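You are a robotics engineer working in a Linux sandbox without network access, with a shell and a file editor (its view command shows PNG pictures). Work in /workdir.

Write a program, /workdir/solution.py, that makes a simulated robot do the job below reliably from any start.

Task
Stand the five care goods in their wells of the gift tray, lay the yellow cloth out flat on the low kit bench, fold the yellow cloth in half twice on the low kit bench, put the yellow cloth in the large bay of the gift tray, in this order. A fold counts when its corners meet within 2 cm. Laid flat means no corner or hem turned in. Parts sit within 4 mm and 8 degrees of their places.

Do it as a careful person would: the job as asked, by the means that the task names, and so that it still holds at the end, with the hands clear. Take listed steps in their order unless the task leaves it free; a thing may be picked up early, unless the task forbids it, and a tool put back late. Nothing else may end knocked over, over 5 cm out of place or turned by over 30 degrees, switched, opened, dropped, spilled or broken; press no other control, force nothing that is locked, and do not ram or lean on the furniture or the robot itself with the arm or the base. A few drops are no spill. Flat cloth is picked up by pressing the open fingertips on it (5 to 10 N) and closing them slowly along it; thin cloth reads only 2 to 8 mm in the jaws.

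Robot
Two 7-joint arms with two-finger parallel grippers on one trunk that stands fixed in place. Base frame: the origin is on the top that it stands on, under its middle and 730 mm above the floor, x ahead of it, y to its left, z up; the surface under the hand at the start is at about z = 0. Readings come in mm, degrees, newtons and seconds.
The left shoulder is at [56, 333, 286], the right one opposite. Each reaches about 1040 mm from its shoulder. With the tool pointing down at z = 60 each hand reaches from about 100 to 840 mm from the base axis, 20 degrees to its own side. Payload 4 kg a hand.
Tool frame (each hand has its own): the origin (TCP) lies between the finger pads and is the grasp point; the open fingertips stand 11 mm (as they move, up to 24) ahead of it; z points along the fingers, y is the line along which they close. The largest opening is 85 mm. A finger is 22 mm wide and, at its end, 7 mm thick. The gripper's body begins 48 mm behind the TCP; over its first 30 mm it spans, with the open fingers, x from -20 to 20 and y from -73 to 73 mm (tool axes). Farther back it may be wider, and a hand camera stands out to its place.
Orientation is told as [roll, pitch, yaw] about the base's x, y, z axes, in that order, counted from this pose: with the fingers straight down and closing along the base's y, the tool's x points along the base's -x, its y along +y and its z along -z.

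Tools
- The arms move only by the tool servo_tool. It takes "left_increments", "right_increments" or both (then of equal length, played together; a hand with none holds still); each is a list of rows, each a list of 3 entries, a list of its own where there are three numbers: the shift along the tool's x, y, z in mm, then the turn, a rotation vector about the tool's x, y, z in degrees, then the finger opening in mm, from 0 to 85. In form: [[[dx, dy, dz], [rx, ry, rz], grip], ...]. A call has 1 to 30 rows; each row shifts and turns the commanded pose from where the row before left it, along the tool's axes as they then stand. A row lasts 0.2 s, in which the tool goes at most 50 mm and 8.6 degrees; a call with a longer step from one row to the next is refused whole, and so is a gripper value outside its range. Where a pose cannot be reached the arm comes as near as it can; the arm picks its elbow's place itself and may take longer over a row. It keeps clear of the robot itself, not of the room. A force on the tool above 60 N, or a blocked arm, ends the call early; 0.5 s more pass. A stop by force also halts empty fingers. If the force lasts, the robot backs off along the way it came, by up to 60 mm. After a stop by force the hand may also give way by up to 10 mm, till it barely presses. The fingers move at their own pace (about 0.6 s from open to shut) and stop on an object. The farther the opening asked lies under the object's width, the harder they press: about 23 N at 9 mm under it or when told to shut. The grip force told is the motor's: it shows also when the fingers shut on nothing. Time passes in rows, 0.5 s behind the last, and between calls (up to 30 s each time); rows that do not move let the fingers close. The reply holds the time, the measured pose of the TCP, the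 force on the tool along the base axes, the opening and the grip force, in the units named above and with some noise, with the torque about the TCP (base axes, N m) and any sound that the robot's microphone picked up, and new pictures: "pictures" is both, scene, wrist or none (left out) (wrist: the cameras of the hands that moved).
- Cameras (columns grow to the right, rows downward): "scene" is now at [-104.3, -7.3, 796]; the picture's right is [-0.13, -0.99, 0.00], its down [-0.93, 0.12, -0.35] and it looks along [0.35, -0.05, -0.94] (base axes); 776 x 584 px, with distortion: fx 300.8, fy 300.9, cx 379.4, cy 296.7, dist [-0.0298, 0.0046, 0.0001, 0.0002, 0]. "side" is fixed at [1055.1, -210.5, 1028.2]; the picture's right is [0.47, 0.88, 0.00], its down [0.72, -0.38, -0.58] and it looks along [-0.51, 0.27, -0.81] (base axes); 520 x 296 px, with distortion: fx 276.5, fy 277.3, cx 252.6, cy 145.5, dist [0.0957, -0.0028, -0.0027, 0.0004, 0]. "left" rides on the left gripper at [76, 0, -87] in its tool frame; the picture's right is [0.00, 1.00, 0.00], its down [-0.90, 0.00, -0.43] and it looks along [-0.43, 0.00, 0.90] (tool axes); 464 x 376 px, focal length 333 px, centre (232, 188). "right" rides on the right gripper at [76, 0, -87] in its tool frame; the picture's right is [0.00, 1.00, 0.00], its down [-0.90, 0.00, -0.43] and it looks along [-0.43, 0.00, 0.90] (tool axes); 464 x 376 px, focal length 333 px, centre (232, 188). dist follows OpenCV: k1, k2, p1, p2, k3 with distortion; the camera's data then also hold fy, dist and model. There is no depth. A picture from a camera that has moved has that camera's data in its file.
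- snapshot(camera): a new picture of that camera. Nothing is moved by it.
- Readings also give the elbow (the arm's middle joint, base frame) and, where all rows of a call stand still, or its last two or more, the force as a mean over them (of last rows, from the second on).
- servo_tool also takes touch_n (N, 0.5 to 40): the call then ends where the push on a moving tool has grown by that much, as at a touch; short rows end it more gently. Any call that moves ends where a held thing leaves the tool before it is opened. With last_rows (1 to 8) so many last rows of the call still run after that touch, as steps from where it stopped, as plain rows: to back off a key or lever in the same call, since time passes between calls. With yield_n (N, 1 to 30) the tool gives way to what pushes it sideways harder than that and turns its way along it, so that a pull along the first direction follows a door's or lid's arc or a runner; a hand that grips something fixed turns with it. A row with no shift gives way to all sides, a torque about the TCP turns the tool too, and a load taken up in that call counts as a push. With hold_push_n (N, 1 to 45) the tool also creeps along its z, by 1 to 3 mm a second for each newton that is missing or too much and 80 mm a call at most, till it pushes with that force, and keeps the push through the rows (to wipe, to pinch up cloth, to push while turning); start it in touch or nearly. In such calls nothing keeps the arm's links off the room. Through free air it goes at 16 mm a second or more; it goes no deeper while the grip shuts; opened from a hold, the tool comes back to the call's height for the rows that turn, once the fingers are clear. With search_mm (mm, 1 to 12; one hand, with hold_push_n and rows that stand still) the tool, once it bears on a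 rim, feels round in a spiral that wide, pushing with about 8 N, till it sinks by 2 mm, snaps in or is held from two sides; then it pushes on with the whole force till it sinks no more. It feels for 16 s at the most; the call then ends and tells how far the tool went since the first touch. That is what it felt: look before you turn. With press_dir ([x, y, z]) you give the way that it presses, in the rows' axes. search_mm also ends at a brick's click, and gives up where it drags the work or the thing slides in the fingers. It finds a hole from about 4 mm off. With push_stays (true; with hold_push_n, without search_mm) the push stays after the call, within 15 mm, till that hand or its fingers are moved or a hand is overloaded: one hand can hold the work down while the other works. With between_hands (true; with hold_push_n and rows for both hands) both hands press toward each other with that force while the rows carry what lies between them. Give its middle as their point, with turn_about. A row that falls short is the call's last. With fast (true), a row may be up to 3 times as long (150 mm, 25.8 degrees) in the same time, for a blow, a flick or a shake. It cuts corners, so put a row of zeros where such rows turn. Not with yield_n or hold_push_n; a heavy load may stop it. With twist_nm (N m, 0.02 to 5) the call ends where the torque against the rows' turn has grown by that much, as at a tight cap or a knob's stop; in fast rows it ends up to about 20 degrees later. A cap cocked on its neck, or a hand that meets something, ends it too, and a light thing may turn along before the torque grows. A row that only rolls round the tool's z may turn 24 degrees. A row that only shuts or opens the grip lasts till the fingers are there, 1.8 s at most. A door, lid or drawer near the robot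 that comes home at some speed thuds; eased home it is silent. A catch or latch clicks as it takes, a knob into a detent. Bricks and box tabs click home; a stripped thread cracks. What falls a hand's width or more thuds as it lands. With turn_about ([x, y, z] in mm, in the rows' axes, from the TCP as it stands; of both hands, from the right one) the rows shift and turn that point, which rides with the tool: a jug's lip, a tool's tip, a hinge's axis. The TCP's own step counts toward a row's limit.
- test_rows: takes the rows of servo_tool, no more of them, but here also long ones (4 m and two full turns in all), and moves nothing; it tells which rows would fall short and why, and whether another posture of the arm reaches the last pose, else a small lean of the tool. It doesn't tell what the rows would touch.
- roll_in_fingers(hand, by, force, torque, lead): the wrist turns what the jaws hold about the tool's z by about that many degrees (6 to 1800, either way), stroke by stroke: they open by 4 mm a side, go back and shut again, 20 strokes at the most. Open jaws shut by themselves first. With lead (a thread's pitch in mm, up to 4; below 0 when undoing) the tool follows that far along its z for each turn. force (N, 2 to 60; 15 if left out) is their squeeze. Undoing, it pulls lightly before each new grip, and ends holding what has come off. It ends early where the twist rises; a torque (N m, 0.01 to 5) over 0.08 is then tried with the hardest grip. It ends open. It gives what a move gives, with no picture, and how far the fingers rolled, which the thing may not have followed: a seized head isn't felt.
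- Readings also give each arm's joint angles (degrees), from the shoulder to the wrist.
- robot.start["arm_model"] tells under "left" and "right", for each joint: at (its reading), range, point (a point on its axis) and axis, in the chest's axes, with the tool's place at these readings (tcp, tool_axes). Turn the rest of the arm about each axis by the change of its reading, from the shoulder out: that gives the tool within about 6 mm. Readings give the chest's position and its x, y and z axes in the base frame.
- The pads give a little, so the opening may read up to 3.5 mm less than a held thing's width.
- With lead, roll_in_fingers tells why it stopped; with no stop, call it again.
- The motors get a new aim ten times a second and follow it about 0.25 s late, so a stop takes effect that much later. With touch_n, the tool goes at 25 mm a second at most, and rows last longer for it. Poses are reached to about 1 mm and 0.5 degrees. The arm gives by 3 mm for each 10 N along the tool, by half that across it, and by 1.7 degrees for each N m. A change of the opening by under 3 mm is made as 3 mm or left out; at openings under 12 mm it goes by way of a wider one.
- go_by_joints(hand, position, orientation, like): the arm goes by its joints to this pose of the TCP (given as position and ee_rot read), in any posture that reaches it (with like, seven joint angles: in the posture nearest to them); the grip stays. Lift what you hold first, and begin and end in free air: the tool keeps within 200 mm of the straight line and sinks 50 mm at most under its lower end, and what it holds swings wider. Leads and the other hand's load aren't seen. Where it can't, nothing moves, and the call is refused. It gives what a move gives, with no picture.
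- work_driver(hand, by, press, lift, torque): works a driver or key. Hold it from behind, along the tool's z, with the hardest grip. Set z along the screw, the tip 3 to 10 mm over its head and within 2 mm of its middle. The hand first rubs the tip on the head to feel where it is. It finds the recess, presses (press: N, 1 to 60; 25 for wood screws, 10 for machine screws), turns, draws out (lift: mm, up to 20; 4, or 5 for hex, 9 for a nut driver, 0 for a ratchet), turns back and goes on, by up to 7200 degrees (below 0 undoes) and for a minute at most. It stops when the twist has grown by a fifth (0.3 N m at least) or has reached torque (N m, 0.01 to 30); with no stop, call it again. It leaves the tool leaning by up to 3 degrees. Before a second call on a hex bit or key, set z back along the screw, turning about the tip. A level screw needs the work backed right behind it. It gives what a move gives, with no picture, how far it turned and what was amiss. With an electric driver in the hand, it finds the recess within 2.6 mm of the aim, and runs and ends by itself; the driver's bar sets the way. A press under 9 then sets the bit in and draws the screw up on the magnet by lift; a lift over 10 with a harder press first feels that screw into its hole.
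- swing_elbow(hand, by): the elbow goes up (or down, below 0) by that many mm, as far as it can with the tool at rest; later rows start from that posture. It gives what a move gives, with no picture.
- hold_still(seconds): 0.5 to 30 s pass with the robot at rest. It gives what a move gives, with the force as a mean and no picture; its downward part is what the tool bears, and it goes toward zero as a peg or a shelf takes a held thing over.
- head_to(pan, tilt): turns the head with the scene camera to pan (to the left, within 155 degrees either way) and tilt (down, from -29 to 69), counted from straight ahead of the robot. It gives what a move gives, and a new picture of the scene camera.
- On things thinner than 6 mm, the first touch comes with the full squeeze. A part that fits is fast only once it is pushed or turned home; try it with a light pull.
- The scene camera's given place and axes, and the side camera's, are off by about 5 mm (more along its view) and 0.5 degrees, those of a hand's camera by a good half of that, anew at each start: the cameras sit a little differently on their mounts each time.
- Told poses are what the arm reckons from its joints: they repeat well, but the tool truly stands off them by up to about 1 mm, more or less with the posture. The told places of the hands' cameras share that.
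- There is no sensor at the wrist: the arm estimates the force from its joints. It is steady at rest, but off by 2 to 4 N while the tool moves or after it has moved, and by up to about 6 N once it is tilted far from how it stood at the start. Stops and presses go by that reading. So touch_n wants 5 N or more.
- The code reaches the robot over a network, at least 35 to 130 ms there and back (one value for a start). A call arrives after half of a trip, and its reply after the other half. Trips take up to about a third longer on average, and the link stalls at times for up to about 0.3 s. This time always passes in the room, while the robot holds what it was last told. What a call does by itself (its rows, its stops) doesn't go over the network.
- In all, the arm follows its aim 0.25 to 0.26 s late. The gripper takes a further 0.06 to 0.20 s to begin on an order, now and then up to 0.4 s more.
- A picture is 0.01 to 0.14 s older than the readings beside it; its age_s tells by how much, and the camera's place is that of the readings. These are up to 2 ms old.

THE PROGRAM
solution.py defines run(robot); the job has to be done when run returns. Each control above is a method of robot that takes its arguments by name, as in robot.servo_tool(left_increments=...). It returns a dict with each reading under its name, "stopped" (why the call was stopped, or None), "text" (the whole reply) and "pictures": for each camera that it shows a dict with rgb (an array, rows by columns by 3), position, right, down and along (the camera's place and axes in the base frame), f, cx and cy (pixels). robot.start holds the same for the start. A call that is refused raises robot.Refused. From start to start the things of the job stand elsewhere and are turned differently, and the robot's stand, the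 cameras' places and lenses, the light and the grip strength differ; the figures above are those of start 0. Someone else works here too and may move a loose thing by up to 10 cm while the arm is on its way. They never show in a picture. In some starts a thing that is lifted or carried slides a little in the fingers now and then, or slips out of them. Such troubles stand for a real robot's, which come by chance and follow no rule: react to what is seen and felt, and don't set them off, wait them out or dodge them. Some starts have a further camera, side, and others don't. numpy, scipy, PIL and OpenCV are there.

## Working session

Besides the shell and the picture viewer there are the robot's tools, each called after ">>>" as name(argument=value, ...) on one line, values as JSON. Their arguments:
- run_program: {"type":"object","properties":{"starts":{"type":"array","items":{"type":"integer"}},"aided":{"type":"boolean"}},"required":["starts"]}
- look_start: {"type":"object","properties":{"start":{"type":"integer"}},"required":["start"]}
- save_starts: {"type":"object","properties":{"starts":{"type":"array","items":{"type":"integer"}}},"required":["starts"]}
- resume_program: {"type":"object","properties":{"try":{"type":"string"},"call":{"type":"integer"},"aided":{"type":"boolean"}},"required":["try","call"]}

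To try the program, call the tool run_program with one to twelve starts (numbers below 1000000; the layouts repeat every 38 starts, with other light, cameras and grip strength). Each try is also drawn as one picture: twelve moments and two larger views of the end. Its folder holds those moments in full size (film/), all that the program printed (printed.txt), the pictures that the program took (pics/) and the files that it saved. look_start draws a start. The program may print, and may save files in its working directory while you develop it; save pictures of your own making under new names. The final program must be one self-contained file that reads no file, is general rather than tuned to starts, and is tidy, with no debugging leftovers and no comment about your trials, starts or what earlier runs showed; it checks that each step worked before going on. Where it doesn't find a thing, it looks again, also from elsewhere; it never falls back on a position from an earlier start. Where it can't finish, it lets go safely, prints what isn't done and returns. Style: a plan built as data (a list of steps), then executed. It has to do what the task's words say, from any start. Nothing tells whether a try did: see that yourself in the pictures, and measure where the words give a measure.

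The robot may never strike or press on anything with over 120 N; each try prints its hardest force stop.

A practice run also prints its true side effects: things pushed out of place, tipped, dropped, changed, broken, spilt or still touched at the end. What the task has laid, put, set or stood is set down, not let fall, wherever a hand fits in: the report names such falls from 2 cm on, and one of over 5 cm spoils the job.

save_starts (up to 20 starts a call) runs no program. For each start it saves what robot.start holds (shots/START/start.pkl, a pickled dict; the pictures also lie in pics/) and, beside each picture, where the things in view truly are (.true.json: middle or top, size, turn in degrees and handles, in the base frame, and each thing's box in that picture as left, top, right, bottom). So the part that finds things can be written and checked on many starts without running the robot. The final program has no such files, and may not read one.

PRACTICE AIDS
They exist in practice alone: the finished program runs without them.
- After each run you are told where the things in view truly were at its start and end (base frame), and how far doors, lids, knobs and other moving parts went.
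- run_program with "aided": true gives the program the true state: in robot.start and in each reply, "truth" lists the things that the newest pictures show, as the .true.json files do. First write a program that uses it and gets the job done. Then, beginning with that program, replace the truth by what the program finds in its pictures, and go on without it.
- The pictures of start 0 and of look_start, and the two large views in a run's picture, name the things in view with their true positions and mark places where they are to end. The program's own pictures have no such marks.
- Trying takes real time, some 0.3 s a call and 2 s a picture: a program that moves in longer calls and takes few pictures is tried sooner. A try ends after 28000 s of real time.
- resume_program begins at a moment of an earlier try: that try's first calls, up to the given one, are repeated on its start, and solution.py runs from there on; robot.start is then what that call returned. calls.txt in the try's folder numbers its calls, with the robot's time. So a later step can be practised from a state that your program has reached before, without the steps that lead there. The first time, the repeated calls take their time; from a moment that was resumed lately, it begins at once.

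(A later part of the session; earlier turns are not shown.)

```bash
cd /workdir; python3 -c "
import pickle,json,glob
for s in range(20):
    d=pickle.load(open(f'shots/{s}/start.pkl','rb'))
    print(s,d['left_position'],d['right_position'],d['head pan, tilt'] if 'head pan, tilt' in d else None, list(d['pictures']))
    T={}
    for f in glob.glob(f'shots/{s}/pics/*.true.json'):
        j=json.load(open(f))
        for t in (j if isinstance(j,list) else j.get('things',[])):
            T[t['name']]=t
    for n,t in sorted(T.items()): print('    ',{k:v for k,v in t.items() if k!='box'})
" | head -220
```

```text
0 [207.4, 782.0, 267.3] [374.3, 39.8, 262.9] [-7.5, 69.5] ['scene', 'right', 'left', 'side']
     {'name': 'blue filler stick', 'centre': [345.0, 651.0, 33.0], 'size': [16.0, 16.0, 47.0], 'yaw': -49.0, 'tilt': 0, 'foot_top_z': [9.0, 56.0]}
     {'name': 'care goods board', 'centre': [426.0, 592.0, 10.0], 'size': [170.0, 200.0, 19.0], 'yaw': -136.0, 'tilt': 0, 'foot_top_z': [0.0, 19.0]}
     {'name': 'gift tray', 'centre': [322.0, 371.0, 13.0], 'size': [210.0, 286.0, 26.0], 'yaw': -135.0, 'tilt': 0, 'foot_top_z': [0.0, 26.0]}
     {'name': 'large bay of the gift tray', 'top': [297.0, 396.0, 6.0], 'size': [194.0, 200.0], 'yaw': -135.0}
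     {'name': 'low kit bench', 'top': [304.0, 92.0, 0.0], 'size': [1180.0, 780.0], 'yaw': -135.0}
     {'name': 'red rubbing block', 'centre': [421.0, 690.0, 24.0], 'size': [26.0, 50.0, 30.0], 'yaw': -90.0, 'tilt': 0, 'foot_top_z': [9.0, 39.0]}
     {'name': 'small oil bottle', 'centre': [564.0, 493.0, 17.0], 'size': [34.0, 34.0, 83.0], 'yaw': -140.0, 'tilt': 90, 'foot_top_z': [-2.0, 36.0]}
     {'name': 'tin of table wax', 'centre': [458.0, 497.0, 22.0], 'size': [50.0, 50.0, 26.0], 'yaw': 179.0, 'tilt': 0, 'foot_top_z': [9.0, 35.0]}
     {'name': 'turned wax dauber', 'centre': [375.0, 619.0, 36.0], 'size': [30.0, 30.0, 53.0], 'yaw': 57.0, 'tilt': 0, 'foot_top_z': [9.0, 62.0]}
     {'name': 'yellow cloth', 'centre': [648.0, 372.0, 18.0], 'corners': [[555.0, 298.0, 1.0], [665.0, 254.0, 24.0], [702.0, 472.0, 7.0], [683.0, 481.0, 10.0]], 'top_z': 54.0, 'own_corners': [[719.0, 419.0, 1.0], [616.0, 445.0, 1.0], [555.0, 298.0, 1.0], [738.0, 358.0, 5.0]], 'lies_open': 0.29}
1 [465.9, 550.4, 245.6] [375.6, 24.4, 241.7] [-8.2, 68.8] ['scene', 'right', 'left', 'side']
     {'name': 'blue filler stick', 'centre': [470.0, 543.0, 33.0], 'size': [16.0, 16.0, 47.0], 'yaw': -91.0, 'tilt': 0, 'foot_top_z': [9.0, 56.0]}
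     {'name': 'care goods board', 'centre': [449.0, 588.0, 10.0], 'size': [170.0, 200.0, 19.0], 'yaw': -139.0, 'tilt': 0, 'foot_top_z': [0.0, 19.0]}
     {'name': 'gift tray', 'centre': [322.0, 371.0, 13.0], 'size': [210.0, 286.0, 26.0], 'yaw': -135.0, 'tilt': 0, 'foot_top_z': [0.0, 26.0]}
     {'name': 'large bay of the gift tray', 'top': [297.0, 396.0, 6.0], 'size': [194.0, 200.0], 'yaw': -135.0}
     {'name': 'low kit bench', 'top': [304.0, 92.0, 0.0], 'size': [1180.0, 780.0], 'yaw': -135.0}
     {'name': 'red rubbing block', 'centre': [508.0, 645.0, 24.0], 'size': [26.0, 50.0, 30.0], 'yaw': 53.0, 'tilt': 0, 'foot_top_z': [9.0, 39.0]}
     {'name': 'small oil bottle', 'centre': [474.0, 485.0, 51.0], 'size': [34.0, 34.0, 83.0], 'yaw': -55.0, 'tilt': 0, 'foot_top_z': [9.0, 92.0]}
     {'name': 'tin of table wax', 'centre': [405.0, 518.0, 22.0], 'size': [50.0, 50.0, 26.0], 'yaw': 150.0, 'tilt': 0, 'foot_top_z': [9.0, 35.0]}
     {'name': 'turned wax dauber', 'centre': [431.0, 633.0, 36.0], 'size': [30.0, 30.0, 53.0], 'yaw': 42.0, 'tilt': 0, 'foot_top_z': [9.0, 62.0]}
     {'name': 'yellow cloth', 'centre': [692.0, 358.0, 19.0], 'corners': [[627.0, 388.0, 1.0], [716.0, 255.0, 15.0], [792.0, 336.0, 25.0], [683.0, 463.0, 1.0]], 'top_z': 59.0, 'own_corners': [[736.0, 421.0, 1.0], [627.0, 388.0, 1.0], [632.0, 293.0, 18.0], [782.0, 366.0, 2.0]], 'lies_open': 0.26}
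2 [436.3, 613.3, 241.2] [376.1, 17.7, 286.7] [-8.0, 68.8] ['scene', 'right', 'left', 'side']
     {'name': 'blue filler stick', 'centre': [556.0, 608.0, 24.0], 'size': [16.0, 16.0, 47.0], 'yaw': 62.0, 'tilt': 0, 'foot_top_z': [0.0, 47.0]}
     {'name': 'care goods board', 'centre': [409.0, 581.0, 10.0], 'size': [170.0, 200.0, 19.0], 'yaw': -137.0, 'tilt': 0, 'foot_top_z': [0.0, 19.0]}
     {'name': 'gift tray', 'centre': [322.0, 371.0, 13.0], 'size': [210.0, 286.0, 26.0], 'yaw': -135.0, 'tilt': 0, 'foot_top_z': [0.0, 26.0]}
     {'name': 'large bay of the gift tray', 'top': [297.0, 396.0, 6.0], 'size': [194.0, 200.0], 'yaw': -135.0}
     {'name': 'low kit bench', 'top': [304.0, 92.0, 0.0], 'size': [1180.0, 780.0], 'yaw': -135.0}
     {'name': 'red rubbing block', 'centre': [387.0, 658.0, 24.0], 'size': [26.0, 50.0, 30.0], 'yaw': 146.0, 'tilt': 0, 'foot_top_z': [9.0, 39.0]}
     {'name': 'small oil bottle', 'centre': [509.0, 549.0, 51.0], 'size': [34.0, 34.0, 83.0], 'yaw': 44.0, 'tilt': 0, 'foot_top_z': [9.0, 92.0]}
     {'name': 'tin of table wax', 'centre': [483.0, 614.0, 22.0], 'size': [50.0, 50.0, 26.0], 'yaw': -59.0, 'tilt': 0, 'foot_top_z': [9.0, 35.0]}
     {'name': 'turned wax dauber', 'centre': [425.0, 481.0, 36.0], 'size': [30.0, 30.0, 53.0], 'yaw': -36.0, 'tilt': 0, 'foot_top_z': [9.0, 62.0]}
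     {'name': 'yellow cloth', 'centre': [676.0, 375.0, 17.0], 'corners': [[706.0, 271.0, 34.0], [784.0, 348.0, 13.0], [679.0, 487.0, 2.0], [618.0, 408.0, 1.0]], 'top_z': 61.0, 'own_corners': [[721.0, 432.0, 1.0], [618.0, 408.0, 1.0], [652.0, 315.0, 61.0], [770.0, 367.0, 2.0]], 'lies_open': 0.29}
3 [437.1, 529.0, 290.4] [376.6, 7.5, 285.0] [-8.5, 68.8] ['scene', 'right', 'left', 'side']
     {'name': 'blue filler stick', 'centre': [521.0, 589.0, 33.0], 'size': [16.0, 16.0, 47.0], 'yaw': -27.0, 'tilt': 0, 'foot_top_z': [9.0, 56.0]}
     {'name': 'care goods board', 'centre': [435.0, 583.0, 10.0], 'size': [170.0, 200.0, 19.0], 'yaw': -135.0, 'tilt': 0, 'foot_top_z': [0.0, 19.0]}
     {'name': 'gift tray', 'centre': [322.0, 371.0, 13.0], 'size': [210.0, 286.0, 26.0], 'yaw': -135.0, 'tilt': 0, 'foot_top_z': [0.0, 26.0]}
     {'name': 'large bay of the gift tray', 'top': [297.0, 396.0, 6.0], 'size': [194.0, 200.0], 'yaw': -135.0}
     {'name': 'low kit bench', 'top': [304.0, 92.0, 0.0], 'size': [1180.0, 780.0], 'yaw': -135.0}
     {'name': 'red rubbing block', 'centre': [477.0, 638.0, 24.0], 'size': [26.0, 50.0, 30.0], 'yaw': -1.0, 'tilt': 0, 'foot_top_z': [9.0, 39.0]}
     {'name': 'small oil bottle', 'centre': [583.0, 576.0, 42.0], 'size': [34.0, 34.0, 83.0], 'yaw': -30.0, 'tilt': 0, 'foot_top_z': [0.0, 83.0]}
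     {'name': 'tin of table wax', 'centre': [402.0, 505.0, 22.0], 'size': [50.0, 50.0, 26.0], 'yaw': 16.0, 'tilt': 0, 'foot_top_z': [9.0, 35.0]}
     {'name': 'turned wax dauber', 'centre': [328.0, 576.0, 36.0], 'size': [30.0, 30.0, 53.0], 'yaw': -167.0, 'tilt': 0, 'foot_top_z': [9.0, 62.0]}
     {'name': 'yellow cloth', 'centre': [650.0, 428.0, 19.0], 'corners': [[650.0, 317.0, 27.0], [763.0, 394.0, 3.0], [669.0, 540.0, 7.0], [572.0, 379.0, 13.0]], 'top_z': 57.0, 'own_corners': [[725.0, 500.0, 1.0], [608.0, 488.0, 1.0], [572.0, 379.0, 13.0], [763.0, 394.0, 3.0]], 'lies_open': 0.29}
4 [509.9, 532.6, 273.6] [375.4, 23.0, 296.0] [-6.0, 68.8] ['scene', 'right', 'left', 'side']
     {'name': 'blue filler stick', 'centre': [534.0, 602.0, 33.0], 'size': [16.0, 16.0, 47.0], 'yaw': -49.0, 'tilt': 0, 'foot_top_z': [9.0, 56.0]}
     {'name': 'care goods board', 'centre': [471.0, 591.0, 10.0], 'size': [170.0, 200.0, 19.0], 'yaw': -125.0, 'tilt': 0, 'foot_top_z': [0.0, 19.0]}
     {'name': 'gift tray', 'centre': [322.0, 371.0, 13.0], 'size': [210.0, 286.0, 26.0], 'yaw': -135.0, 'tilt': 0, 'foot_top_z': [0.0, 26.0]}
     {'name': 'large bay of the gift tray', 'top': [297.0, 396.0, 6.0], 'size': [194.0, 200.0], 'yaw': -135.0}
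     {'name': 'low kit bench', 'top': [304.0, 92.0, 0.0], 'size': [1180.0, 780.0], 'yaw': -135.0}
     {'name': 'red rubbing block', 'centre': [369.0, 680.0, 15.0], 'size': [26.0, 50.0, 30.0], 'yaw': 131.0, 'tilt': 0, 'foot_top_z': [0.0, 30.0]}
     {'name': 'small oil bottle', 'centre': [634.0, 542.0, 17.0], 'size': [34.0, 34.0, 83.0], 'yaw': 55.0, 'tilt': 90, 'foot_top_z': [-6.0, 40.0]}
     {'name': 'tin of table wax', 'centre': [521.0, 518.0, 22.0], 'size': [50.0, 50.0, 26.0], 'yaw': -85.0, 'tilt': 0, 'foot_top_z': [9.0, 35.0]}
     {'name': 'turned wax dauber', 'centre': [427.0, 557.0, 36.0], 'size': [30.0, 30.0, 53.0], 'yaw': 104.0, 'tilt': 0, 'foot_top_z': [9.0, 62.0]}
     {'name': 'yellow cloth', 'centre': [648.0, 393.0, 16.0], 'corners': [[579.0, 315.0, 14.0], [711.0, 292.0, 12.0], [668.0, 502.0, 6.0], [647.0, 504.0, 12.0]], 'top_z': 50.0, 'own_corners': [[703.0, 460.0, 4.0], [588.0, 440.0, 1.0], [579.0, 315.0, 14.0], [731.0, 379.0, 2.0]], 'lies_open': 0.28}
5 [441.6, 609.6, 248.2] [376.8, 3.5, 265.3] [-5.5, 68.8] ['scene', 'right', 'left', 'side']
     {'name': 'blue filler stick', 'centre': [370.0, 538.0, 33.0], 'size': [16.0, 16.0, 47.0], 'yaw': 68.0, 'tilt': 0, 'foot_top_z': [9.0, 56.0]}
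     {'name': 'care goods board', 'centre': [436.0, 576.0, 10.0], 'size': [170.0, 200.0, 19.0], 'yaw': -133.0, 'tilt': 0, 'foot_top_z': [0.0, 19.0]}
     {'name': 'gift tray', 'centre': [322.0, 371.0, 13.0], 'size': [210.0, 286.0, 26.0], 'yaw': -135.0, 'tilt': 0, 'foot_top_z': [0.0, 26.0]}
     {'name': 'large bay of the gift tray', 'top': [297.0, 396.0, 6.0], 'size': [194.0, 200.0], 'yaw': -135.0}
     {'name': 'low kit bench', 'top': [304.0, 92.0, 0.0], 'size': [1180.0, 780.0], 'yaw': -135.0}
     {'name': 'red rubbing block', 'centre': [509.0, 655.0, 15.0], 'size': [26.0, 50.0, 30.0], 'yaw': -136.0, 'tilt': 0, 'foot_top_z': [0.0, 30.0]}
     {'name': 'small oil bottle', 'centre': [463.0, 719.0, 42.0], 'size': [34.0, 34.0, 83.0], 'yaw': 158.0, 'tilt': 0, 'foot_top_z': [0.0, 83.0]}
     {'name': 'tin of table wax', 'centre': [481.0, 463.0, 19.0], 'size': [50.0, 50.0, 26.0], 'yaw': 117.0, 'tilt': 17, 'foot_top_z': [-2.0, 41.0]}
     {'name': 'turned wax dauber', 'centre': [472.0, 581.0, 36.0], 'size': [30.0, 30.0, 53.0], 'yaw': 100.0, 'tilt': 0, 'foot_top_z': [9.0, 62.0]}
     {'name': 'yellow cloth', 'centre': [671.0, 348.0, 14.0], 'corners': [[557.0, 255.0, 2.0], [697.0, 225.0, 4.0], [759.0, 429.0, 1.0], [696.0, 460.0, 1.0]], 'top_z': 46.0, 'own_corners': [[759.0, 429.0, 1.0], [618.0, 421.0, 1.0], [557.0, 255.0, 2.0], [739.0, 310.0, 1.0]], 'lies_open': 0.37}
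6 [486.8, 589.8, 279.3] [375.1, 22.9, 341.4] [-7.9, 68.8] ['scene', 'right', 'left', 'side']
     {'name': 'blue filler stick', 'centre': [337.0, 490.0, 33.0], 'size': [16.0, 16.0, 47.0], 'yaw': -134.0, 'tilt': 0, 'foot_top_z': [9.0, 56.0]}
     {'name': 'care goods board', 'centre': [390.0, 551.0, 10.0], 'size': [170.0, 200.0, 19.0], 'yaw': -136.0, 'tilt': 0, 'foot_top_z': [0.0, 19.0]}
     {'name': 'gift tray', 'centre': [286.0, 336.0, 13.0], 'size': [210.0, 286.0, 26.0], 'yaw': -135.0, 'tilt': 0, 'foot_top_z': [0.0, 26.0]}
     {'name': 'large bay of the gift tray', 'top': [262.0, 361.0, 6.0], 'size': [194.0, 200.0], 'yaw': -135.0}
     {'name': 'low kit bench', 'top': [269.0, 57.0, 0.0], 'size': [1180.0, 780.0], 'yaw': -135.0}
     {'name': 'red rubbing block', 'centre': [335.0, 650.0, 22.0], 'size': [26.0, 50.0, 30.0], 'yaw': 24.0, 'tilt': 16, 'foot_top_z': [0.0, 44.0]}
     {'name': 'small oil bottle', 'centre': [473.0, 539.0, 51.0], 'size': [34.0, 34.0, 83.0], 'yaw': -136.0, 'tilt': 0, 'foot_top_z': [9.0, 92.0]}
     {'name': 'tin of table wax', 'centre': [399.0, 472.0, 22.0], 'size': [50.0, 50.0, 26.0], 'yaw': -136.0, 'tilt': 0, 'foot_top_z': [9.0, 35.0]}
     {'name': 'turned wax dauber', 'centre': [436.0, 624.0, 36.0], 'size': [30.0, 30.0, 53.0], 'yaw': -24.0, 'tilt': 0, 'foot_top_z': [9.0, 62.0]}
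     {'name': 'yellow cloth', 'centre': [636.0, 311.0, 16.0], 'corners': [[572.0, 257.0, 1.0], [695.0, 222.0, 6.0], [719.0, 371.0, 5.0], [583.0, 370.0, 1.0]], 'top_z': 63.0, 'own_corners': [[719.0, 371.0, 5.0], [583.0, 370.0, 1.0], [580.0, 312.0, 31.0], [718.0, 260.0, 5.0]], 'lies_open': 0.22}
7 [442.2, 608.9, 286.2] [375.2, 30.0, 303.2] [-8.2, 68.3] ['scene', 'right', 'left', 'side']
     {'name': 'blue filler stick', 'centre': [428.0, 607.0, 33.0], 'size': [16.0, 16.0, 47.0], 'yaw': -12.0, 'tilt': 0, 'foot_top_z': [9.0, 56.0]}
     {'name': 'care goods board', 'centre': [436.0, 585.0, 10.0], 'size': [170.0, 200.0, 19.0], 'yaw': -141.0, 'tilt': 0, 'foot_top_z': [0.0, 19.0]}
     {'name': 'gift tray', 'centre': [322.0, 371.0, 13.0], 'size': [210.0, 286.0, 26.0], 'yaw': -135.0, 'tilt': 0, 'foot_top_z': [0.0, 26.0]}
     {'name': 'large bay of the gift tray', 'top': [297.0, 396.0, 6.0], 'size': [194.0, 200.0], 'yaw': -135.0}
     {'name': 'low kit bench', 'top': [304.0, 92.0, 0.0], 'size': [1180.0, 780.0], 'yaw': -135.0}
     {'name': 'red rubbing block', 'centre': [403.0, 728.0, 13.0], 'size': [26.0, 50.0, 30.0], 'yaw': -44.0, 'tilt': 90, 'foot_top_z': [0.0, 26.0]}
     {'name': 'small oil bottle', 'centre': [588.0, 504.0, 17.0], 'size': [34.0, 34.0, 83.0], 'yaw': -141.0, 'tilt': 90, 'foot_top_z': [-6.0, 41.0]}
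     {'name': 'tin of table wax', 'centre': [357.0, 659.0, 20.0], 'size': [50.0, 50.0, 26.0], 'yaw': 68.0, 'tilt': 20, 'foot_top_z': [-4.0, 44.0]}
     {'name': 'turned wax dauber', 'centre': [374.0, 563.0, 36.0], 'size': [30.0, 30.0, 53.0], 'yaw': -74.0, 'tilt': 0, 'foot_top_z': [9.0, 62.0]}
     {'name': 'yellow cloth', 'centre': [640.0, 371.0, 17.0], 'corners': [[573.0, 276.0, 1.0], [695.0, 258.0, 21.0], [696.0, 443.0, 1.0], [639.0, 484.0, 16.0]], 'top_z': 52.0, 'own_corners': [[696.0, 443.0, 1.0], [586.0, 406.0, 1.0], [573.0, 276.0, 1.0], [741.0, 364.0, 2.0]], 'lies_open': 0.3}
8 [423.0, 622.0, 323.6] [373.4, 47.4, 276.2] [-9.7, 68.8] ['scene', 'right', 'left', 'side']
     {'name': 'blue filler stick', 'centre': [575.0, 571.0, 8.0], 'size': [16.0, 16.0, 47.0], 'yaw': 46.0, 'tilt': 90, 'foot_top_z': [-3.0, 19.0]}
     {'name': 'care goods board', 'centre': [429.0, 594.0, 10.0], 'size': [170.0, 200.0, 19.0], 'yaw': -132.0, 'tilt': 0, 'foot_top_z': [0.0, 19.0]}
     {'name': 'gift tray', 'centre': [322.0, 371.0, 13.0], 'size': [210.0, 286.0, 26.0], 'yaw': -135.0, 'tilt': 0, 'foot_top_z': [0.0, 26.0]}
     {'name': 'large bay of the gift tray', 'top': [297.0, 396.0, 6.0], 'size': [194.0, 200.0], 'yaw': -135.0}
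     {'name': 'low kit bench', 'top': [304.0, 92.0, 0.0], 'size': [1180.0, 780.0], 'yaw': -135.0}
     {'name': 'red rubbing block', 'centre': [468.0, 694.0, 21.0], 'size': [26.0, 50.0, 30.0], 'yaw': -79.0, 'tilt': 13, 'foot_top_z': [0.0, 42.0]}
     {'name': 'small oil bottle', 'centre': [382.0, 530.0, 51.0], 'size': [34.0, 34.0, 83.0], 'yaw': 75.0, 'tilt': 0, 'foot_top_z': [9.0, 92.0]}
     {'name': 'tin of table wax', 'centre': [482.0, 532.0, 22.0], 'size': [50.0, 50.0, 26.0], 'yaw': -146.0, 'tilt': 0, 'foot_top_z': [9.0, 35.0]}
     {'name': 'turned wax dauber', 'centre': [368.0, 645.0, 36.0], 'size': [30.0, 30.0, 53.0], 'yaw': -80.0, 'tilt': 0, 'foot_top_z': [9.0, 62.0]}
     {'name': 'yellow cloth', 'centre': [688.0, 380.0, 17.0], 'corners': [[709.0, 255.0, 12.0], [784.0, 328.0, 11.0], [702.0, 496.0, 1.0], [620.0, 353.0, 19.0]], 'top_z': 56.0, 'own_corners': [[747.0, 449.0, 1.0], [637.0, 427.0, 1.0], [683.0, 343.0, 40.0], [764.0, 339.0, 1.0]], 'lies_open': 0.29}
9 [206.9, 781.4, 246.1] [370.1, 68.8, 297.9] [-6.5, 69.2] ['scene', 'right', 'left', 'side']
     {'name': 'blue filler stick', 'centre': [377.0, 682.0, 24.0], 'size': [16.0, 16.0, 47.0], 'yaw': -55.0, 'tilt': 0, 'foot_top_z': [0.0, 47.0]}
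     {'name': 'care goods board', 'centre': [448.0, 573.0, 10.0], 'size': [170.0, 200.0, 19.0], 'yaw': -136.0, 'tilt': 0, 'foot_top_z': [0.0, 19.0]}
     {'name': 'gift tray', 'centre': [322.0, 371.0, 13.0], 'size': [210.0, 286.0, 26.0], 'yaw': -135.0, 'tilt': 0, 'foot_top_z': [0.0, 26.0]}
< truncated lines 104-120 >
....0, 635.0, 27.0], 'size': [30.0, 30.0, 53.0], 'yaw': 84.0, 'tilt': 0, 'foot_top_z': [0.0, 53.0]}
     {'name': 'yellow cloth', 'centre': [671.0, 370.0, 20.0], 'corners': [[611.0, 292.0, 1.0], [726.0, 265.0, 21.0], [718.0, 443.0, 1.0], [647.0, 471.0, 18.0]], 'top_z': 57.0, 'own_corners': [[718.0, 443.0, 1.0], [608.0, 413.0, 1.0], [611.0, 292.0, 1.0], [757.0, 363.0, 3.0]], 'lies_open': 0.26}
11 [402.3, 443.4, 320.5] [372.7, 53.8, 336.0] [-6.5, 68.6] ['scene', 'right', 'left', 'side']
     {'name': 'blue filler stick', 'centre': [433.0, 541.0, 33.0], 'size': [16.0, 16.0, 47.0], 'yaw': 154.0, 'tilt': 0, 'foot_top_z': [9.0, 56.0]}
     {'name': 'care goods board', 'centre': [435.0, 583.0, 10.0], 'size': [170.0, 200.0, 19.0], 'yaw': -135.0, 'tilt': 0, 'foot_top_z': [0.0, 19.0]}
     {'name': 'gift tray', 'centre': [322.0, 371.0, 13.0], 'size': [210.0, 286.0, 26.0], 'yaw': -135.0, 'tilt': 0, 'foot_top_z': [0.0, 26.0]}
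     {'name': 'large bay of the gift tray', 'top': [297.0, 396.0, 6.0], 'size': [194.0, 200.0], 'yaw': -135.0}
     {'name': 'low kit bench', 'top': [304.0, 92.0, 0.0], 'size': [1180.0, 780.0], 'yaw': -135.0}
     {'name': 'red rubbing block', 'centre': [438.0, 695.0, 24.0], 'size': [26.0, 50.0, 30.0], 'yaw': 125.0, 'tilt': 0, 'foot_top_z': [9.0, 39.0]}
     {'name': 'small oil bottle', 'centre': [286.0, 589.0, 42.0], 'size': [34.0, 34.0, 83.0], 'yaw': 44.0, 'tilt': 0, 'foot_top_z': [0.0, 83.0]}
     {'name': 'tin of table wax', 'centre': [544.0, 602.0, 21.0], 'size': [50.0, 50.0, 26.0], 'yaw': -76.0, 'tilt': 21, 'foot_top_z': [-4.0, 45.0]}
     {'name': 'turned wax dauber', 'centre': [494.0, 670.0, 27.0], 'size': [30.0, 30.0, 53.0], 'yaw': 132.0, 'tilt': 0, 'foot_top_z': [0.0, 53.0]}
     {'name': 'yellow cloth', 'centre': [626.0, 427.0, 18.0], 'corners': [[552.0, 463.0, 1.0], [695.0, 329.0, 18.0], [732.0, 414.0, 5.0], [602.0, 539.0, 10.0]], 'top_z': 56.0, 'own_corners': [[660.0, 501.0, 1.0], [552.0, 463.0, 1.0], [587.0, 336.0, 2.0], [724.0, 420.0, 3.0]], 'lies_open': 0.28}
12 [433.4, 625.7, 262.4] [376.6, 3.4, 345.3] [-8.0, 68.8] ['scene', 'right', 'left', 'side']
     {'name': 'blue filler stick', 'centre': [361.0, 605.0, 33.0], 'size': [16.0, 16.0, 47.0], 'yaw': -56.0, 'tilt': 0, 'foot_top_z': [9.0, 56.0]}
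     {'name': 'care goods board', 'centre': [437.0, 580.0, 10.0], 'size': [170.0, 200.0, 19.0], 'yaw': -131.0, 'tilt': 0, 'foot_top_z': [0.0, 19.0]}
     {'name': 'gift tray', 'centre': [322.0, 371.0, 13.0], 'size': [210.0, 286.0, 26.0], 'yaw': -135.0, 'tilt': 0, 'foot_top_z': [0.0, 26.0]}
     {'name': 'large bay of the gift tray', 'top': [297.0, 396.0, 6.0], 'size': [194.0, 200.0], 'yaw': -135.0}
     {'name': 'low kit bench', 'top': [304.0, 92.0, 0.0], 'size': [1180.0, 780.0], 'yaw': -135.0}
     {'name': 'red rubbing block', 'centre': [487.0, 647.0, 24.0], 'size': [26.0, 50.0, 30.0], 'yaw': 53.0, 'tilt': 0, 'foot_top_z': [9.0, 39.0]}
     {'name': 'small oil bottle', 'centre': [610.0, 517.0, 17.0], 'size': [34.0, 34.0, 83.0], 'yaw': 52.0, 'tilt': 90, 'foot_top_z': [-3.0, 37.0]}
     {'name': 'tin of table wax', 'centre': [432.0, 716.0, 19.0], 'size': [50.0, 50.0, 26.0], 'yaw': -56.0, 'tilt': 15, 'foot_top_z': [-2.0, 39.0]}
     {'name': 'turned wax dauber', 'centre': [476.0, 548.0, 36.0], 'size': [30.0, 30.0, 53.0], 'yaw': 41.0, 'tilt': 0, 'foot_top_z': [9.0, 62.0]}
     {'name': 'yellow cloth', 'centre': [653.0, 378.0, 21.0], 'corners': [[595.0, 340.0, 12.0], [650.0, 280.0, 8.0], [775.0, 390.0, 4.0], [620.0, 483.0, 7.0]], 'top_z': 58.0, 'own_corners': [[686.0, 463.0, 1.0], [594.0, 410.0, 1.0], [607.0, 312.0, 4.0], [775.0, 390.0, 4.0]], 'lies_open': 0.28}
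13 [451.1, 602.6, 267.8] [375.9, 13.2, 328.2] [-8.6, 68.8] ['scene', 'right', 'left', 'side']
     {'name': 'blue filler stick', 'centre': [340.0, 588.0, 33.0], 'size': [16.0, 16.0, 47.0], 'yaw': 43.0, 'tilt': 0, 'foot_top_z': [9.0, 56.0]}
     {'name': 'care goods board', 'centre': [428.0, 574.0, 10.0], 'size': [170.0, 200.0, 19.0], 'yaw': -134.0, 'tilt': 0, 'foot_top_z': [0.0, 19.0]}
     {'name': 'gift tray', 'centre': [322.0, 371.0, 13.0], 'size': [210.0, 286.0, 26.0], 'yaw': -135.0, 'tilt': 0, 'foot_top_z': [0.0, 26.0]}
     {'name': 'large bay of the gift tray', 'top': [297.0, 396.0, 6.0], 'size': [194.0, 200.0], 'yaw': -135.0}
     {'name': 'low kit bench', 'top': [304.0, 92.0, 0.0], 'size': [1180.0, 780.0], 'yaw': -135.0}
     {'name': 'red rubbing block', 'centre': [396.0, 724.0, 13.0], 'size': [26.0, 50.0, 30.0], 'yaw': 129.0, 'tilt': 90, 'foot_top_z': [0.0, 26.0]}
     {'name': 'small oil bottle', 'centre': [538.0, 550.0, 51.0], 'size': [34.0, 34.0, 83.0], 'yaw': -36.0, 'tilt': 0, 'foot_top_z': [9.0, 92.0]}
     {'name': 'tin of table wax', 'centre': [407.0, 510.0, 22.0], 'size': [50.0, 50.0, 26.0], 'yaw': 123.0, 'tilt': 0, 'foot_top_z': [9.0, 35.0]}
     {'name': 'turned wax dauber', 'centre': [389.0, 597.0, 36.0], 'size': [30.0, 30.0, 53.0], 'yaw': 117.0, 'tilt': 0, 'foot_top_z': [9.0, 62.0]}
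     {'name': 'yellow cloth', 'centre': [627.0, 419.0, 17.0], 'corners': [[577.0, 324.0, 1.0], [698.0, 318.0, 25.0], [741.0, 454.0, 4.0], [596.0, 527.0, 7.0]], 'top_z': 58.0, 'own_corners': [[662.0, 506.0, 1.0], [566.0, 439.0, 1.0], [577.0, 324.0, 1.0], [741.0, 454.0, 4.0]], 'lies_open': 0.31}
14 [450.5, 525.4, 337.7] [372.4, 56.7, 293.7] [-9.5, 68.8] ['scene', 'right', 'left', 'side']
     {'name': 'blue filler stick', 'centre': [399.0, 597.0, 33.0], 'size': [16.0, 16.0, 47.0], 'yaw': 3.0, 'tilt': 0, 'foot_top_z': [9.0, 56.0]}
     {'name': 'care goods board', 'centre': [448.0, 566.0, 10.0], 'size': [170.0, 200.0, 19.0], 'yaw': -142.0, 'tilt': 0, 'foot_top_z': [0.0, 19.0]}
     {'name': 'gift tray', 'centre': [322.0, 371.0, 13.0], 'size': [210.0, 286.0, 26.0], 'yaw': -135.0, 'tilt': 0, 'foot_top_z': [0.0, 26.0]}
     {'name': 'large bay of the gift tray', 'top': [297.0, 396.0, 6.0], 'size': [194.0, 200.0], 'yaw': -135.0}
     {'name': 'low kit bench', 'top': [304.0, 92.0, 0.0], 'size': [1180.0, 780.0], 'yaw': -135.0}
     {'name': 'red rubbing block', 'centre': [434.0, 700.0, 21.0], 'size': [26.0, 50.0, 30.0], 'yaw': -158.0, 'tilt': 13, 'foot_top_z': [0.0, 42.0]}
     {'name': 'small oil bottle', 'centre': [480.0, 637.0, 51.0], 'size': [34.0, 34.0, 83.0], 'yaw': 32.0, 'tilt': 0, 'foot_top_z': [9.0, 92.0]}
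     {'name': 'tin of table wax', 'centre': [557.0, 553.0, 22.0], 'size': [50.0, 50.0, 26.0], 'yaw': -173.0, 'tilt': 0, 'foot_top_z': [9.0, 35.0]}
     {'name': 'turned wax dauber', 'centre': [366.0, 563.0, 36.0], 'size': [30.0, 30.0, 53.0], 'yaw': 142.0, 'tilt': 0, 'foot_top_z': [9.0, 62.0]}
     {'name': 'yellow cloth', 'centre': [623.0, 375.0, 15.0], 'corners': [[522.0, 288.0, 1.0], [609.0, 244.0, 15.0], [747.0, 353.0, 3.0], [648.0, 494.0, 4.0]], 'top_z': 46.0, 'own_corners': [[701.0, 450.0, 3.0], [584.0, 419.0, 1.0], [522.0, 288.0, 1.0], [747.0, 353.0, 3.0]], 'lies_open': 0.35}
15 [400.6, 515.4, 295.2] [376.2, 2.4, 329.0] [-7.7, 68.8] ['scene', 'right', 'left', 'side']
     {'name': 'blue filler stick', 'centre': [432.0, 622.0, 33.0], 'size': [16.0, 16.0, 47.0], 'yaw': 32.0, 'tilt': 0, 'foot_top_z': [9.0, 56.0]}
     {'name': 'care goods board', 'centre': [467.0, 581.0, 10.0], 'size': [170.0, 200.0, 19.0], 'yaw': -156.0, 'tilt': 0, 'foot_top_z': [0.0, 19.0]}
     {'name': 'gift tray', 'centre': [322.0, 371.0, 13.0], 'size': [210.0, 286.0, 26.0], 'yaw': -135.0, 'tilt': 0, 'foot_top_z': [0.0, 26.0]}
     {'name': 'large bay of the gift tray', 'top': [297.0, 396.0, 6.0], 'size': [194.0, 200.0], 'yaw': -135.0}
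     {'name': 'low kit bench', 'top': [304.0, 92.0, 0.0], 'size': [1180.0, 780.0], 'yaw': -135.0}
     {'name': 'red rubbing block', 'centre': [432.0, 722.0, 15.0], 'size': [26.0, 50.0, 30.0], 'yaw': 96.0, 'tilt': 0, 'foot_top_z': [0.0, 30.0]}
     {'name': 'small oil bottle', 'centre': [507.0, 532.0, 51.0], 'size': [34.0, 34.0, 83.0], 'yaw': -77.0, 'tilt': 0, 'foot_top_z': [9.0, 92.0]}
     {'name': 'tin of table wax', 'centre': [450.0, 503.0, 22.0], 'size': [50.0, 50.0, 26.0], 'yaw': -156.0, 'tilt': 0, 'foot_top_z': [9.0, 35.0]}
     {'name': 'turned wax dauber', 'centre': [394.0, 655.0, 36.0], 'size': [30.0, 30.0, 53.0], 'yaw': -141.0, 'tilt': 0, 'foot_top_z': [9.0, 62.0]}
     {'name': 'yellow cloth', 'centre': [614.0, 405.0, 19.0], 'corners': [[562.0, 308.0, 1.0], [674.0, 294.0, 10.0], [734.0, 387.0, 14.0], [584.0, 517.0, 9.0]], 'top_z': 62.0, 'own_corners': [[649.0, 495.0, 1.0], [559.0, 439.0, 1.0], [562.0, 308.0, 1.0], [724.0, 398.0, 1.0]], 'lies_open': 0.32}
16 [207.8, 781.7, 299.1] [375.2, 29.2, 329.5] [-5.8, 68.8] ['scene', 'right', 'left', 'side']
     {'name': 'blue filler stick', 'centre': [492.0, 634.0, 33.0], 'size': [16.0, 16.0, 47.0], 'yaw': 172.0, 'tilt': 0, 'foot_top_z': [9.0, 56.0]}
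     {'name': 'care goods board', 'centre': [435.0, 583.0, 10.0], 'size': [170.0, 200.0, 19.0], 'yaw': -135.0, 'tilt': 0, 'foot_top_z': [0.0, 19.0]}
     {'name': 'large bay of the gift tray', 'top': [297.0, 396.0, 6.0], 'size': [194.0, 200.0], 'yaw': -135.0}
     {'name': 'low kit bench', 'top': [304.0, 92.0, 0.0], 'size': [1180.0, 780.0], 'yaw': -135.0}
     {'name': 'red rubbing block', 'centre': [313.0, 651.0, 13.0], 'size': [26.0, 50.0, 30.0], 'yaw': 125.0, 'tilt': 90, 'foot_top_z': [0.0, 26.0]}
     {'name': 'small oil bottle', 'centre': [370.0, 486.0, 38.0], 'size': [34.0, 34.0, 83.0], 'yaw': -67.0, 'tilt': 51, 'foot_top_z': [-6.0, 83.0]}
     {'name': 'tin of table wax', 'centre': [493.0, 487.0, 20.0], 'size': [50.0, 50.0, 26.0], 'yaw': 97.0, 'tilt': 18, 'foot_top_z': [-3.0, 43.0]}
     {'name': 'turned wax dauber', 'centre': [399.0, 634.0, 36.0], 'size': [30.0, 30.0, 53.0], 'yaw': 71.0, 'tilt': 0, 'foot_top_z': [9.0, 62.0]}
     {'name': 'yellow cloth', 'centre': [676.0, 390.0, 20.0], 'corners': [[645.0, 277.0, 14.0], [765.0, 333.0, 4.0], [717.0, 495.0, 5.0], [575.0, 341.0, 1.0]], 'top_z': 56.0, 'own_corners': [[757.0, 440.0, 1.0], [645.0, 414.0, 1.0], [575.0, 341.0, 1.0], [765.0, 333.0, 4.0]], 'lies_open': 0.28}
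17 [394.3, 462.0, 333.5] [375.5, 32.5, 248.9] [-8.4, 69.0] ['scene', 'right', 'left', 'side']
     {'name': 'blue filler stick', 'centre': [464.0, 598.0, 33.0], 'size': [16.0, 16.0, 47.0], 'yaw': -136.0, 'tilt': 0, 'foot_top_z': [9.0, 56.0]}
     {'name': 'care goods board', 'centre': [437.0, 578.0, 10.0], 'size': [170.0, 200.0, 19.0], 'yaw': -136.0, 'tilt': 0, 'foot_top_z': [0.0, 19.0]}
     {'name': 'gift tray', 'centre': [322.0, 371.0, 13.0], 'size': [210.0, 286.0, 26.0], 'yaw': -135.0, 'tilt': 0, 'foot_top_z': [0.0, 26.0]}
     {'name': 'large bay of the gift tray', 'top': [297.0, 396.0, 6.0], 'size': [194.0, 200.0], 'yaw': -135.0}
     {'name': 'low kit bench', 'top': [304.0, 92.0, 0.0], 'size': [1180.0, 780.0], 'yaw': -135.0}
     {'name': 'red rubbing block', 'centre': [542.0, 646.0, 13.0], 'size': [26.0, 50.0, 30.0], 'yaw': 23.0, 'tilt': 90, 'foot_top_z': [0.0, 26.0]}
     {'name': 'small oil bottle', 'centre': [583.0, 581.0, 42.0], 'size': [34.0, 34.0, 83.0], 'yaw': 27.0, 'tilt': 0, 'foot_top_z': [0.0, 83.0]}
     {'name': 'tin of table wax', 'centre': [409.0, 514.0, 22.0], 'size': [50.0, 50.0, 26.0], 'yaw': 29.0, 'tilt': 0, 'foot_top_z': [9.0, 35.0]}
     {'name': 'turned wax dauber', 'centre': [505.0, 413.0, 14.0], 'size': [30.0, 30.0, 53.0], 'yaw': 48.0, 'tilt': 93, 'foot_top_z': [-8.0, 36.0]}
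     {'name': 'yellow cloth', 'centre': [634.0, 384.0, 16.0], 'corners': [[519.0, 257.0, 1.0], [721.0, 301.0, 11.0], [672.0, 500.0, 8.0], [601.0, 441.0, 12.0]], 'top_z': 55.0, 'own_corners': [[715.0, 446.0, 1.0], [596.0, 433.0, 1.0], [519.0, 257.0, 1.0], [715.0, 322.0, 2.0]], 'lies_open': 0.37}
18 [451.6, 610.4, 239.5] [372.3, 53.1, 297.6] [-9.1, 68.8] ['scene', 'right', 'left', 'side']
     {'name': 'blue filler stick', 'centre': [303.0, 555.0, 33.0], 'size': [16.0, 16.0, 47.0], 'yaw': 111.0, 'tilt': 0, 'foot_top_z': [9.0, 56.0]}
     {'name': 'care goods board', 'centre': [400.0, 548.0, 10.0], 'size': [170.0, 200.0, 19.0], 'yaw': -135.0, 'tilt': 0, 'foot_top_z': [0.0, 19.0]}
     {'name': 'gift tray', 'centre': [286.0, 336.0, 13.0], 'size': [210.0, 286.0, 26.0], 'yaw': -135.0, 'tilt': 0, 'foot_top_z': [0.0, 26.0]}
     {'name': 'large bay of the gift tray', 'top': [262.0, 361.0, 6.0], 'size': [194.0, 200.0], 'yaw': -135.0}
     {'name': 'low kit bench', 'top': [269.0, 57.0, 0.0], 'size': [1180.0, 780.0], 'yaw': -135.0}
     {'name': 'red rubbing block', 'centre': [472.0, 636.0, 13.0], 'size': [26.0, 50.0, 30.0], 'yaw': 28.0, 'tilt': 90, 'foot_top_z': [0.0, 26.0]}
     {'name': 'small oil bottle', 'centre': [468.0, 477.0, 51.0], 'size': [34.0, 34.0, 83.0], 'yaw': -133.0, 'tilt': 0, 'foot_top_z': [9.0, 92.0]}
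     {'name': 'tin of table wax', 'centre': [356.0, 506.0, 22.0], 'size': [50.0, 50.0, 26.0], 'yaw': -70.0, 'tilt': 0, 'foot_top_z': [9.0, 35.0]}
     {'name': 'turned wax dauber', 'centre': [399.0, 696.0, 27.0], 'size': [30.0, 30.0, 53.0], 'yaw': 34.0, 'tilt': 0, 'foot_top_z': [0.0, 53.0]}
     {'name': 'yellow cloth', 'centre': [571.0, 375.0, 17.0], 'corners': [[512.0, 270.0, 1.0], [626.0, 262.0, 33.0], [685.0, 384.0, 5.0], [557.0, 495.0, 5.0]], 'top_z': 47.0, 'own_corners': [[619.0, 469.0, 3.0], [521.0, 399.0, 1.0], [512.0, 270.0, 1.0], [685.0, 384.0, 5.0]], 'lies_open': 0.32}
19 [371.9, 504.5, 338.5] [375.1, 27.0, 332.6] [-8.4, 68.8] ['scene', 'right', 'left', 'side']
     {'name': 'blue filler stick', 'centre': [547.0, 607.0, 24.0], 'size': [16.0, 16.0, 47.0], 'yaw': 144.0, 'tilt': 0, 'foot_top_z': [0.0, 47.0]}
     {'name': 'care goods board', 'centre': [435.0, 583.0, 10.0], 'size': [170.0, 200.0, 19.0], 'yaw': -135.0, 'tilt': 0, 'foot_top_z': [0.0, 19.0]}
     {'name': 'gift tray', 'centre': [322.0, 371.0, 13.0], 'size': [210.0, 286.0, 26.0], 'yaw': -135.0, 'tilt': 0, 'foot_top_z': [0.0, 26.0]}
     {'name': 'large bay of the gift tray', 'top': [297.0, 396.0, 6.0], 'size': [194.0, 200.0], 'yaw': -135.0}
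     {'name': 'low kit bench', 'top': [304.0, 92.0, 0.0], 'size': [1180.0, 780.0], 'yaw': -135.0}
     {'name': 'red rubbing block', 'centre': [388.0, 688.0, 23.0], 'size': [26.0, 50.0, 30.0], 'yaw': -118.0, 'tilt': 18, 'foot_top_z': [0.0, 45.0]}
     {'name': 'small oil bottle', 'centre': [530.0, 549.0, 51.0], 'size': [34.0, 34.0, 83.0], 'yaw': -157.0, 'tilt': 0, 'foot_top_z': [9.0, 92.0]}
     {'name': 'tin of table wax', 'centre': [435.0, 489.0, 22.0], 'size': [50.0, 50.0, 26.0], 'yaw': -121.0, 'tilt': 0, 'foot_top_z': [9.0, 35.0]}
     {'name': 'turned wax dauber', 'centre': [455.0, 612.0, 36.0], 'size': [30.0, 30.0, 53.0], 'yaw': 141.0, 'tilt': 0, 'foot_top_z': [9.0, 62.0]}
     {'name': 'yellow cloth', 'centre': [615.0, 465.0, 16.0], 'corners': [[531.0, 407.0, 10.0], [628.0, 342.0, 23.0], [742.0, 441.0, 3.0], [631.0, 580.0, 8.0]], 'top_z': 54.0, 'own_corners': [[682.0, 535.0, 1.0], [569.0, 503.0, 1.0], [531.0, 407.0, 10.0], [742.0, 441.0, 3.0]], 'lies_open': 0.33}
```

>>> save_starts(starts=[20,21,22,23,24,25,26,27,28,29,30,31,32,33,34,35,36,37])

```text
shots/20: start.pkl, pics/000_scene.true.json, pics/000_right.true.json, pics/000_left.true.json, pics/000_side.true.json
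shots/21: start.pkl, pics/000_scene.true.json, pics/000_right.true.json, pics/000_left.true.json, pics/000_side.true.json
shots/22: start.pkl, pics/000_scene.true.json, pics/000_right.true.json, pics/000_left.true.json, pics/000_side.true.json
shots/23: start.pkl, pics/000_scene.true.json, pics/000_right.true.json, pics/000_left.true.json, pics/000_side.true.json
shots/24: start.pkl, pics/000_scene.true.json, pics/000_right.true.json, pics/000_left.true.json, pics/000_side.true.json
shots/25: start.pkl, pics/000_scene.true.json, pics/000_right.true.json, pics/000_left.true.json, pics/000_side.true.json
shots/26: start.pkl, pics/000_scene.true.json, pics/000_right.true.json, pics/000_left.true.json, pics/000_side.true.json
shots/27: start.pkl, pics/000_scene.true.json, pics/000_right.true.json, pics/000_left.true.json, pics/000_side.true.json
shots/28: start.pkl, pics/000_scene.true.json, pics/000_right.true.json, pics/000_left.true.json, pics/000_side.true.json
shots/29: start.pkl, pics/000_scene.true.json, pics/000_right.true.json, pics/000_left.true.json, pics/000_side.true.json
shots/30: start.pkl, pics/000_scene.true.json, pics/000_right.true.json, pics/000_left.true.json, pics/000_side.true.json
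shots/31: start.pkl, pics/000_scene.true.json, pics/000_right.true.json, pics/000_left.true.json, pics/000_side.true.json
shots/32: start.pkl, pics/000_scene.true.json, pics/000_right.true.json, pics/000_left.true.json, pics/000_side.true.json
shots/33: start.pkl, pics/000_scene.true.json, pics/000_right.true.json, pics/000_left.true.json, pics/000_side.true.json
shots/34: start.pkl, pics/000_scene.true.json, pics/000_right.true.json, pics/000_left.true.json, pics/000_side.true.json
shots/35: start.pkl, pics/000_scene.true.json, pics/000_right.true.json, pics/000_left.true.json, pics/000_side.true.json
shots/36: start.pkl, pics/000_scene.true.json, pics/000_right.true.json, pics/000_left.true.json, pics/000_side.true.json
shots/37: start.pkl, pics/000_scene.true.json, pics/000_right.true.json, pics/000_left.true.json, pics/000_side.true.json
```

```bash
cd /workdir; mkdir -p dev; cat > dev/truth.py <<'E'
import pickle,json,glob
def load(s):
    d=pickle.load(open(f'/workdir/shots/{s}/start.pkl','rb'))
    T={}
    for f in glob.glob(f'/workdir/shots/{s}/pics/*.true.json'):
        for t in json.load(open(f))['things']: T[t['name']]=t
    return d,T
E
python3 -c "
import sys; sys.path.insert(0,'dev')
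from truth import load
for s in range(38):
    d,T=load(s)
    o=f'{s:2d} side={int(\"side\" in d[\"pictures\"])} '
    for n,k in (('gift tray','tray'),('care goods board','brd'),('tin of table wax','tin'),('small oil bottle','oil'),('turned wax dauber','dau'),('blue filler stick','stk'),('red rubbing block','blk')):
        t=T.get(n)
        if not t: o+=f' {k} -'; continue
        c=t['centre']; o+=f' {k} {c[0]:.0f},{c[1]:.0f}'+(f',{c[2]:.0f}' if k not in('tray','brd') else f' y{t[\"yaw\"]:.0f}')+(f' T{t[\"tilt\"]}' if t['tilt'] else '')
    print(o, set(T)-{'gift tray','care goods board','tin of table wax','small oil bottle','turned wax dauber','blue filler stick','red rubbing block','yellow cloth','low kit bench','large bay of the gift tray'} or '')
"
```

```text
 0 side=1  tray 322,371 y-135 brd 426,592 y-136 tin 458,497,22 oil 564,493,17 T90 dau 375,619,36 stk 345,651,33 blk 421,690,24 
 1 side=1  tray 322,371 y-135 brd 449,588 y-139 tin 405,518,22 oil 474,485,51 dau 431,633,36 stk 470,543,33 blk 508,645,24 
 2 side=1  tray 322,371 y-135 brd 409,581 y-137 tin 483,614,22 oil 509,549,51 dau 425,481,36 stk 556,608,24 blk 387,658,24 
 3 side=1  tray 322,371 y-135 brd 435,583 y-135 tin 402,505,22 oil 583,576,42 dau 328,576,36 stk 521,589,33 blk 477,638,24 
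 4 side=1  tray 322,371 y-135 brd 471,591 y-125 tin 521,518,22 oil 634,542,17 T90 dau 427,557,36 stk 534,602,33 blk 369,680,15 
 5 side=1  tray 322,371 y-135 brd 436,576 y-133 tin 481,463,19 T17 oil 463,719,42 dau 472,581,36 stk 370,538,33 blk 509,655,15 
 6 side=1  tray 286,336 y-135 brd 390,551 y-136 tin 399,472,22 oil 473,539,51 dau 436,624,36 stk 337,490,33 blk 335,650,22 T16 
 7 side=1  tray 322,371 y-135 brd 436,585 y-141 tin 357,659,20 T20 oil 588,504,17 T90 dau 374,563,36 stk 428,607,33 blk 403,728,13 T90 
 8 side=1  tray 322,371 y-135 brd 429,594 y-132 tin 482,532,22 oil 382,530,51 dau 368,645,36 stk 575,571,8 T90 blk 468,694,21 T13 
 9 side=1  tray 322,371 y-135 brd 448,573 y-136 tin 429,494,22 oil 506,514,51 dau 390,619,36 stk 377,682,24 blk 336,546,15 
10 side=1  tray 322,371 y-135 brd 435,583 y-135 tin 388,523,22 oil 473,559,51 dau 526,635,27 stk 567,558,24 blk 407,676,24 
11 side=1  tray 322,371 y-135 brd 435,583 y-135 tin 544,602,21 T21 oil 286,589,42 dau 494,670,27 stk 433,541,33 blk 438,695,24 
12 side=1  tray 322,371 y-135 brd 437,580 y-131 tin 432,716,19 T15 oil 610,517,17 T90 dau 476,548,36 stk 361,605,33 blk 487,647,24 
13 side=1  tray 322,371 y-135 brd 428,574 y-134 tin 407,510,22 oil 538,550,51 dau 389,597,36 stk 340,588,33 blk 396,724,13 T90 
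14 side=1  tray 322,371 y-135 brd 448,566 y-142 tin 557,553,22 oil 480,637,51 dau 366,563,36 stk 399,597,33 blk 434,700,21 T13 
15 side=1  tray 322,371 y-135 brd 467,581 y-156 tin 450,503,22 oil 507,532,51 dau 394,655,36 stk 432,622,33 blk 432,722,15 
16 side=1  tray - brd 435,583 y-135 tin 493,487,20 T18 oil 370,486,38 T51 dau 399,634,36 stk 492,634,33 blk 313,651,13 T90 
17 side=1  tray 322,371 y-135 brd 437,578 y-136 tin 409,514,22 oil 583,581,42 dau 505,413,14 T93 stk 464,598,33 blk 542,646,13 T90 
18 side=1  tray 286,336 y-135 brd 400,548 y-135 tin 356,506,22 oil 468,477,51 dau 399,696,27 stk 303,555,33 blk 472,636,13 T90 
19 side=1  tray 322,371 y-135 brd 435,583 y-135 tin 435,489,22 oil 530,549,51 dau 455,612,36 stk 547,607,24 blk 388,688,23 T18 
20 side=1  tray 286,336 y-135 brd 404,548 y-133 tin 430,420,20 T19 oil 399,500,51 dau 357,606,36 stk 426,572,33 blk 468,625,21 T13 
21 side=1  tray 322,371 y-135 brd 435,608 y-137 tin 507,641,22 oil 571,512,17 T90 dau 375,633,36 stk 317,565,24 blk 432,687,24 
22 side=1  tray 322,371 y-135 brd 447,589 y-150 tin 482,480,19 T16 oil 604,614,17 T90 dau 430,684,36 stk 478,585,33 blk 384,508,21 T19 
23 side=1  tray 322,371 y-135 brd 458,591 y-139 tin 472,463,21 T21 oil 562,551,51 dau 294,598,27 stk 406,538,33 blk 440,659,24 
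24 side=1  tray 322,371 y-135 brd 448,574 y-137 tin 398,649,22 oil 421,482,51 dau 414,566,36 stk 482,592,33 blk 498,635,24 
25 side=1  tray 322,371 y-135 brd 445,576 y-139 tin 475,505,22 oil 468,621,51 dau 343,611,36 stk 390,477,20 T52 blk 391,687,20 T12 
26 side=1  tray 322,371 y-135 brd 451,592 y-135 tin 463,513,22 oil 399,556,51 dau 477,673,36 stk 296,577,24 blk 537,544,24 
27 side=1  tray 322,371 y-135 brd 467,579 y-127 tin 529,521,22 oil 528,631,51 dau 417,602,36 stk 435,446,24 blk 339,589,22 T17 
28 side=1  tray 322,371 y-135 brd 435,583 y-135 tin 414,491,22 oil 568,660,17 T90 dau 335,617,36 stk 468,576,33 blk 453,670,24 
29 side=1  tray 322,371 y-135 brd 439,556 y-131 tin 534,530,22 oil 382,586,51 dau 434,658,36 stk 514,651,24 blk 399,511,24 
30 side=1  tray 322,371 y-135 brd 435,570 y-134 tin 452,464,22 oil 571,590,42 dau 392,604,36 stk 494,670,24 blk 296,617,13 T90 
31 side=1  tray 286,336 y-135 brd 434,540 y-129 tin 454,462,22 oil 514,579,51 dau 399,526,36 stk 389,691,24 blk 355,624,21 T14 
32 side=1  tray 322,371 y-135 brd 446,597 y-149 tin 434,711,21 T23 oil 349,626,51 dau 509,628,36 stk 403,591,33 blk 575,586,20 T12 
33 side=1  tray 322,371 y-135 brd 435,583 y-135 tin 443,465,22 oil 494,552,51 dau 465,610,36 stk 352,525,24 blk 353,629,24 
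34 side=1  tray 286,336 y-135 brd 400,548 y-135 tin 438,505,22 oil 548,545,42 dau 399,641,36 stk 465,626,24 blk 337,497,24 
35 side=1  tray 322,371 y-135 brd 439,588 y-131 tin 504,497,20 T18 oil 588,510,17 T90 dau 332,615,36 stk 381,545,33 blk 441,637,24 
36 side=1  tray 322,371 y-135 brd 443,567 y-133 tin 478,473,22 oil 530,584,51 dau 476,742,14 T93 stk 411,620,33 blk 501,658,20 T11 
37 side=1  tray 322,371 y-135 brd 426,572 y-139 tin 432,492,22 oil 456,593,51 dau 362,642,36 stk 508,659,24 blk 526,506,21 T14 
```

```bash
cd /workdir; python3 -c "
import cv2,numpy as np
ims=[]
for s in [0,1,4,7,8,16,17,22,25]:
    im=cv2.imread(f'shots/{s}/pics/000_scene.png')
    ims.append(cv2.resize(im[130:340,80:320],None,fx=2.2,fy=2.2,interpolation=cv2.INTER_CUBIC))
cv2.imwrite('dev/a.png',np.vstack([np.hstack(ims[i:i+3]) for i in (0,3,6)]))
ims=[]
for s in [1,2,3,4,5,7,8,12,13,14,15,17]:
    im=cv2.imread(f'shots/{s}/pics/000_left.png')
    ims.append(im)
cv2.imwrite('dev/b.png',np.vstack([np.hstack(ims[i:i+4]) for i in (0,4,8)]))
"
```

```text
(no output)
```

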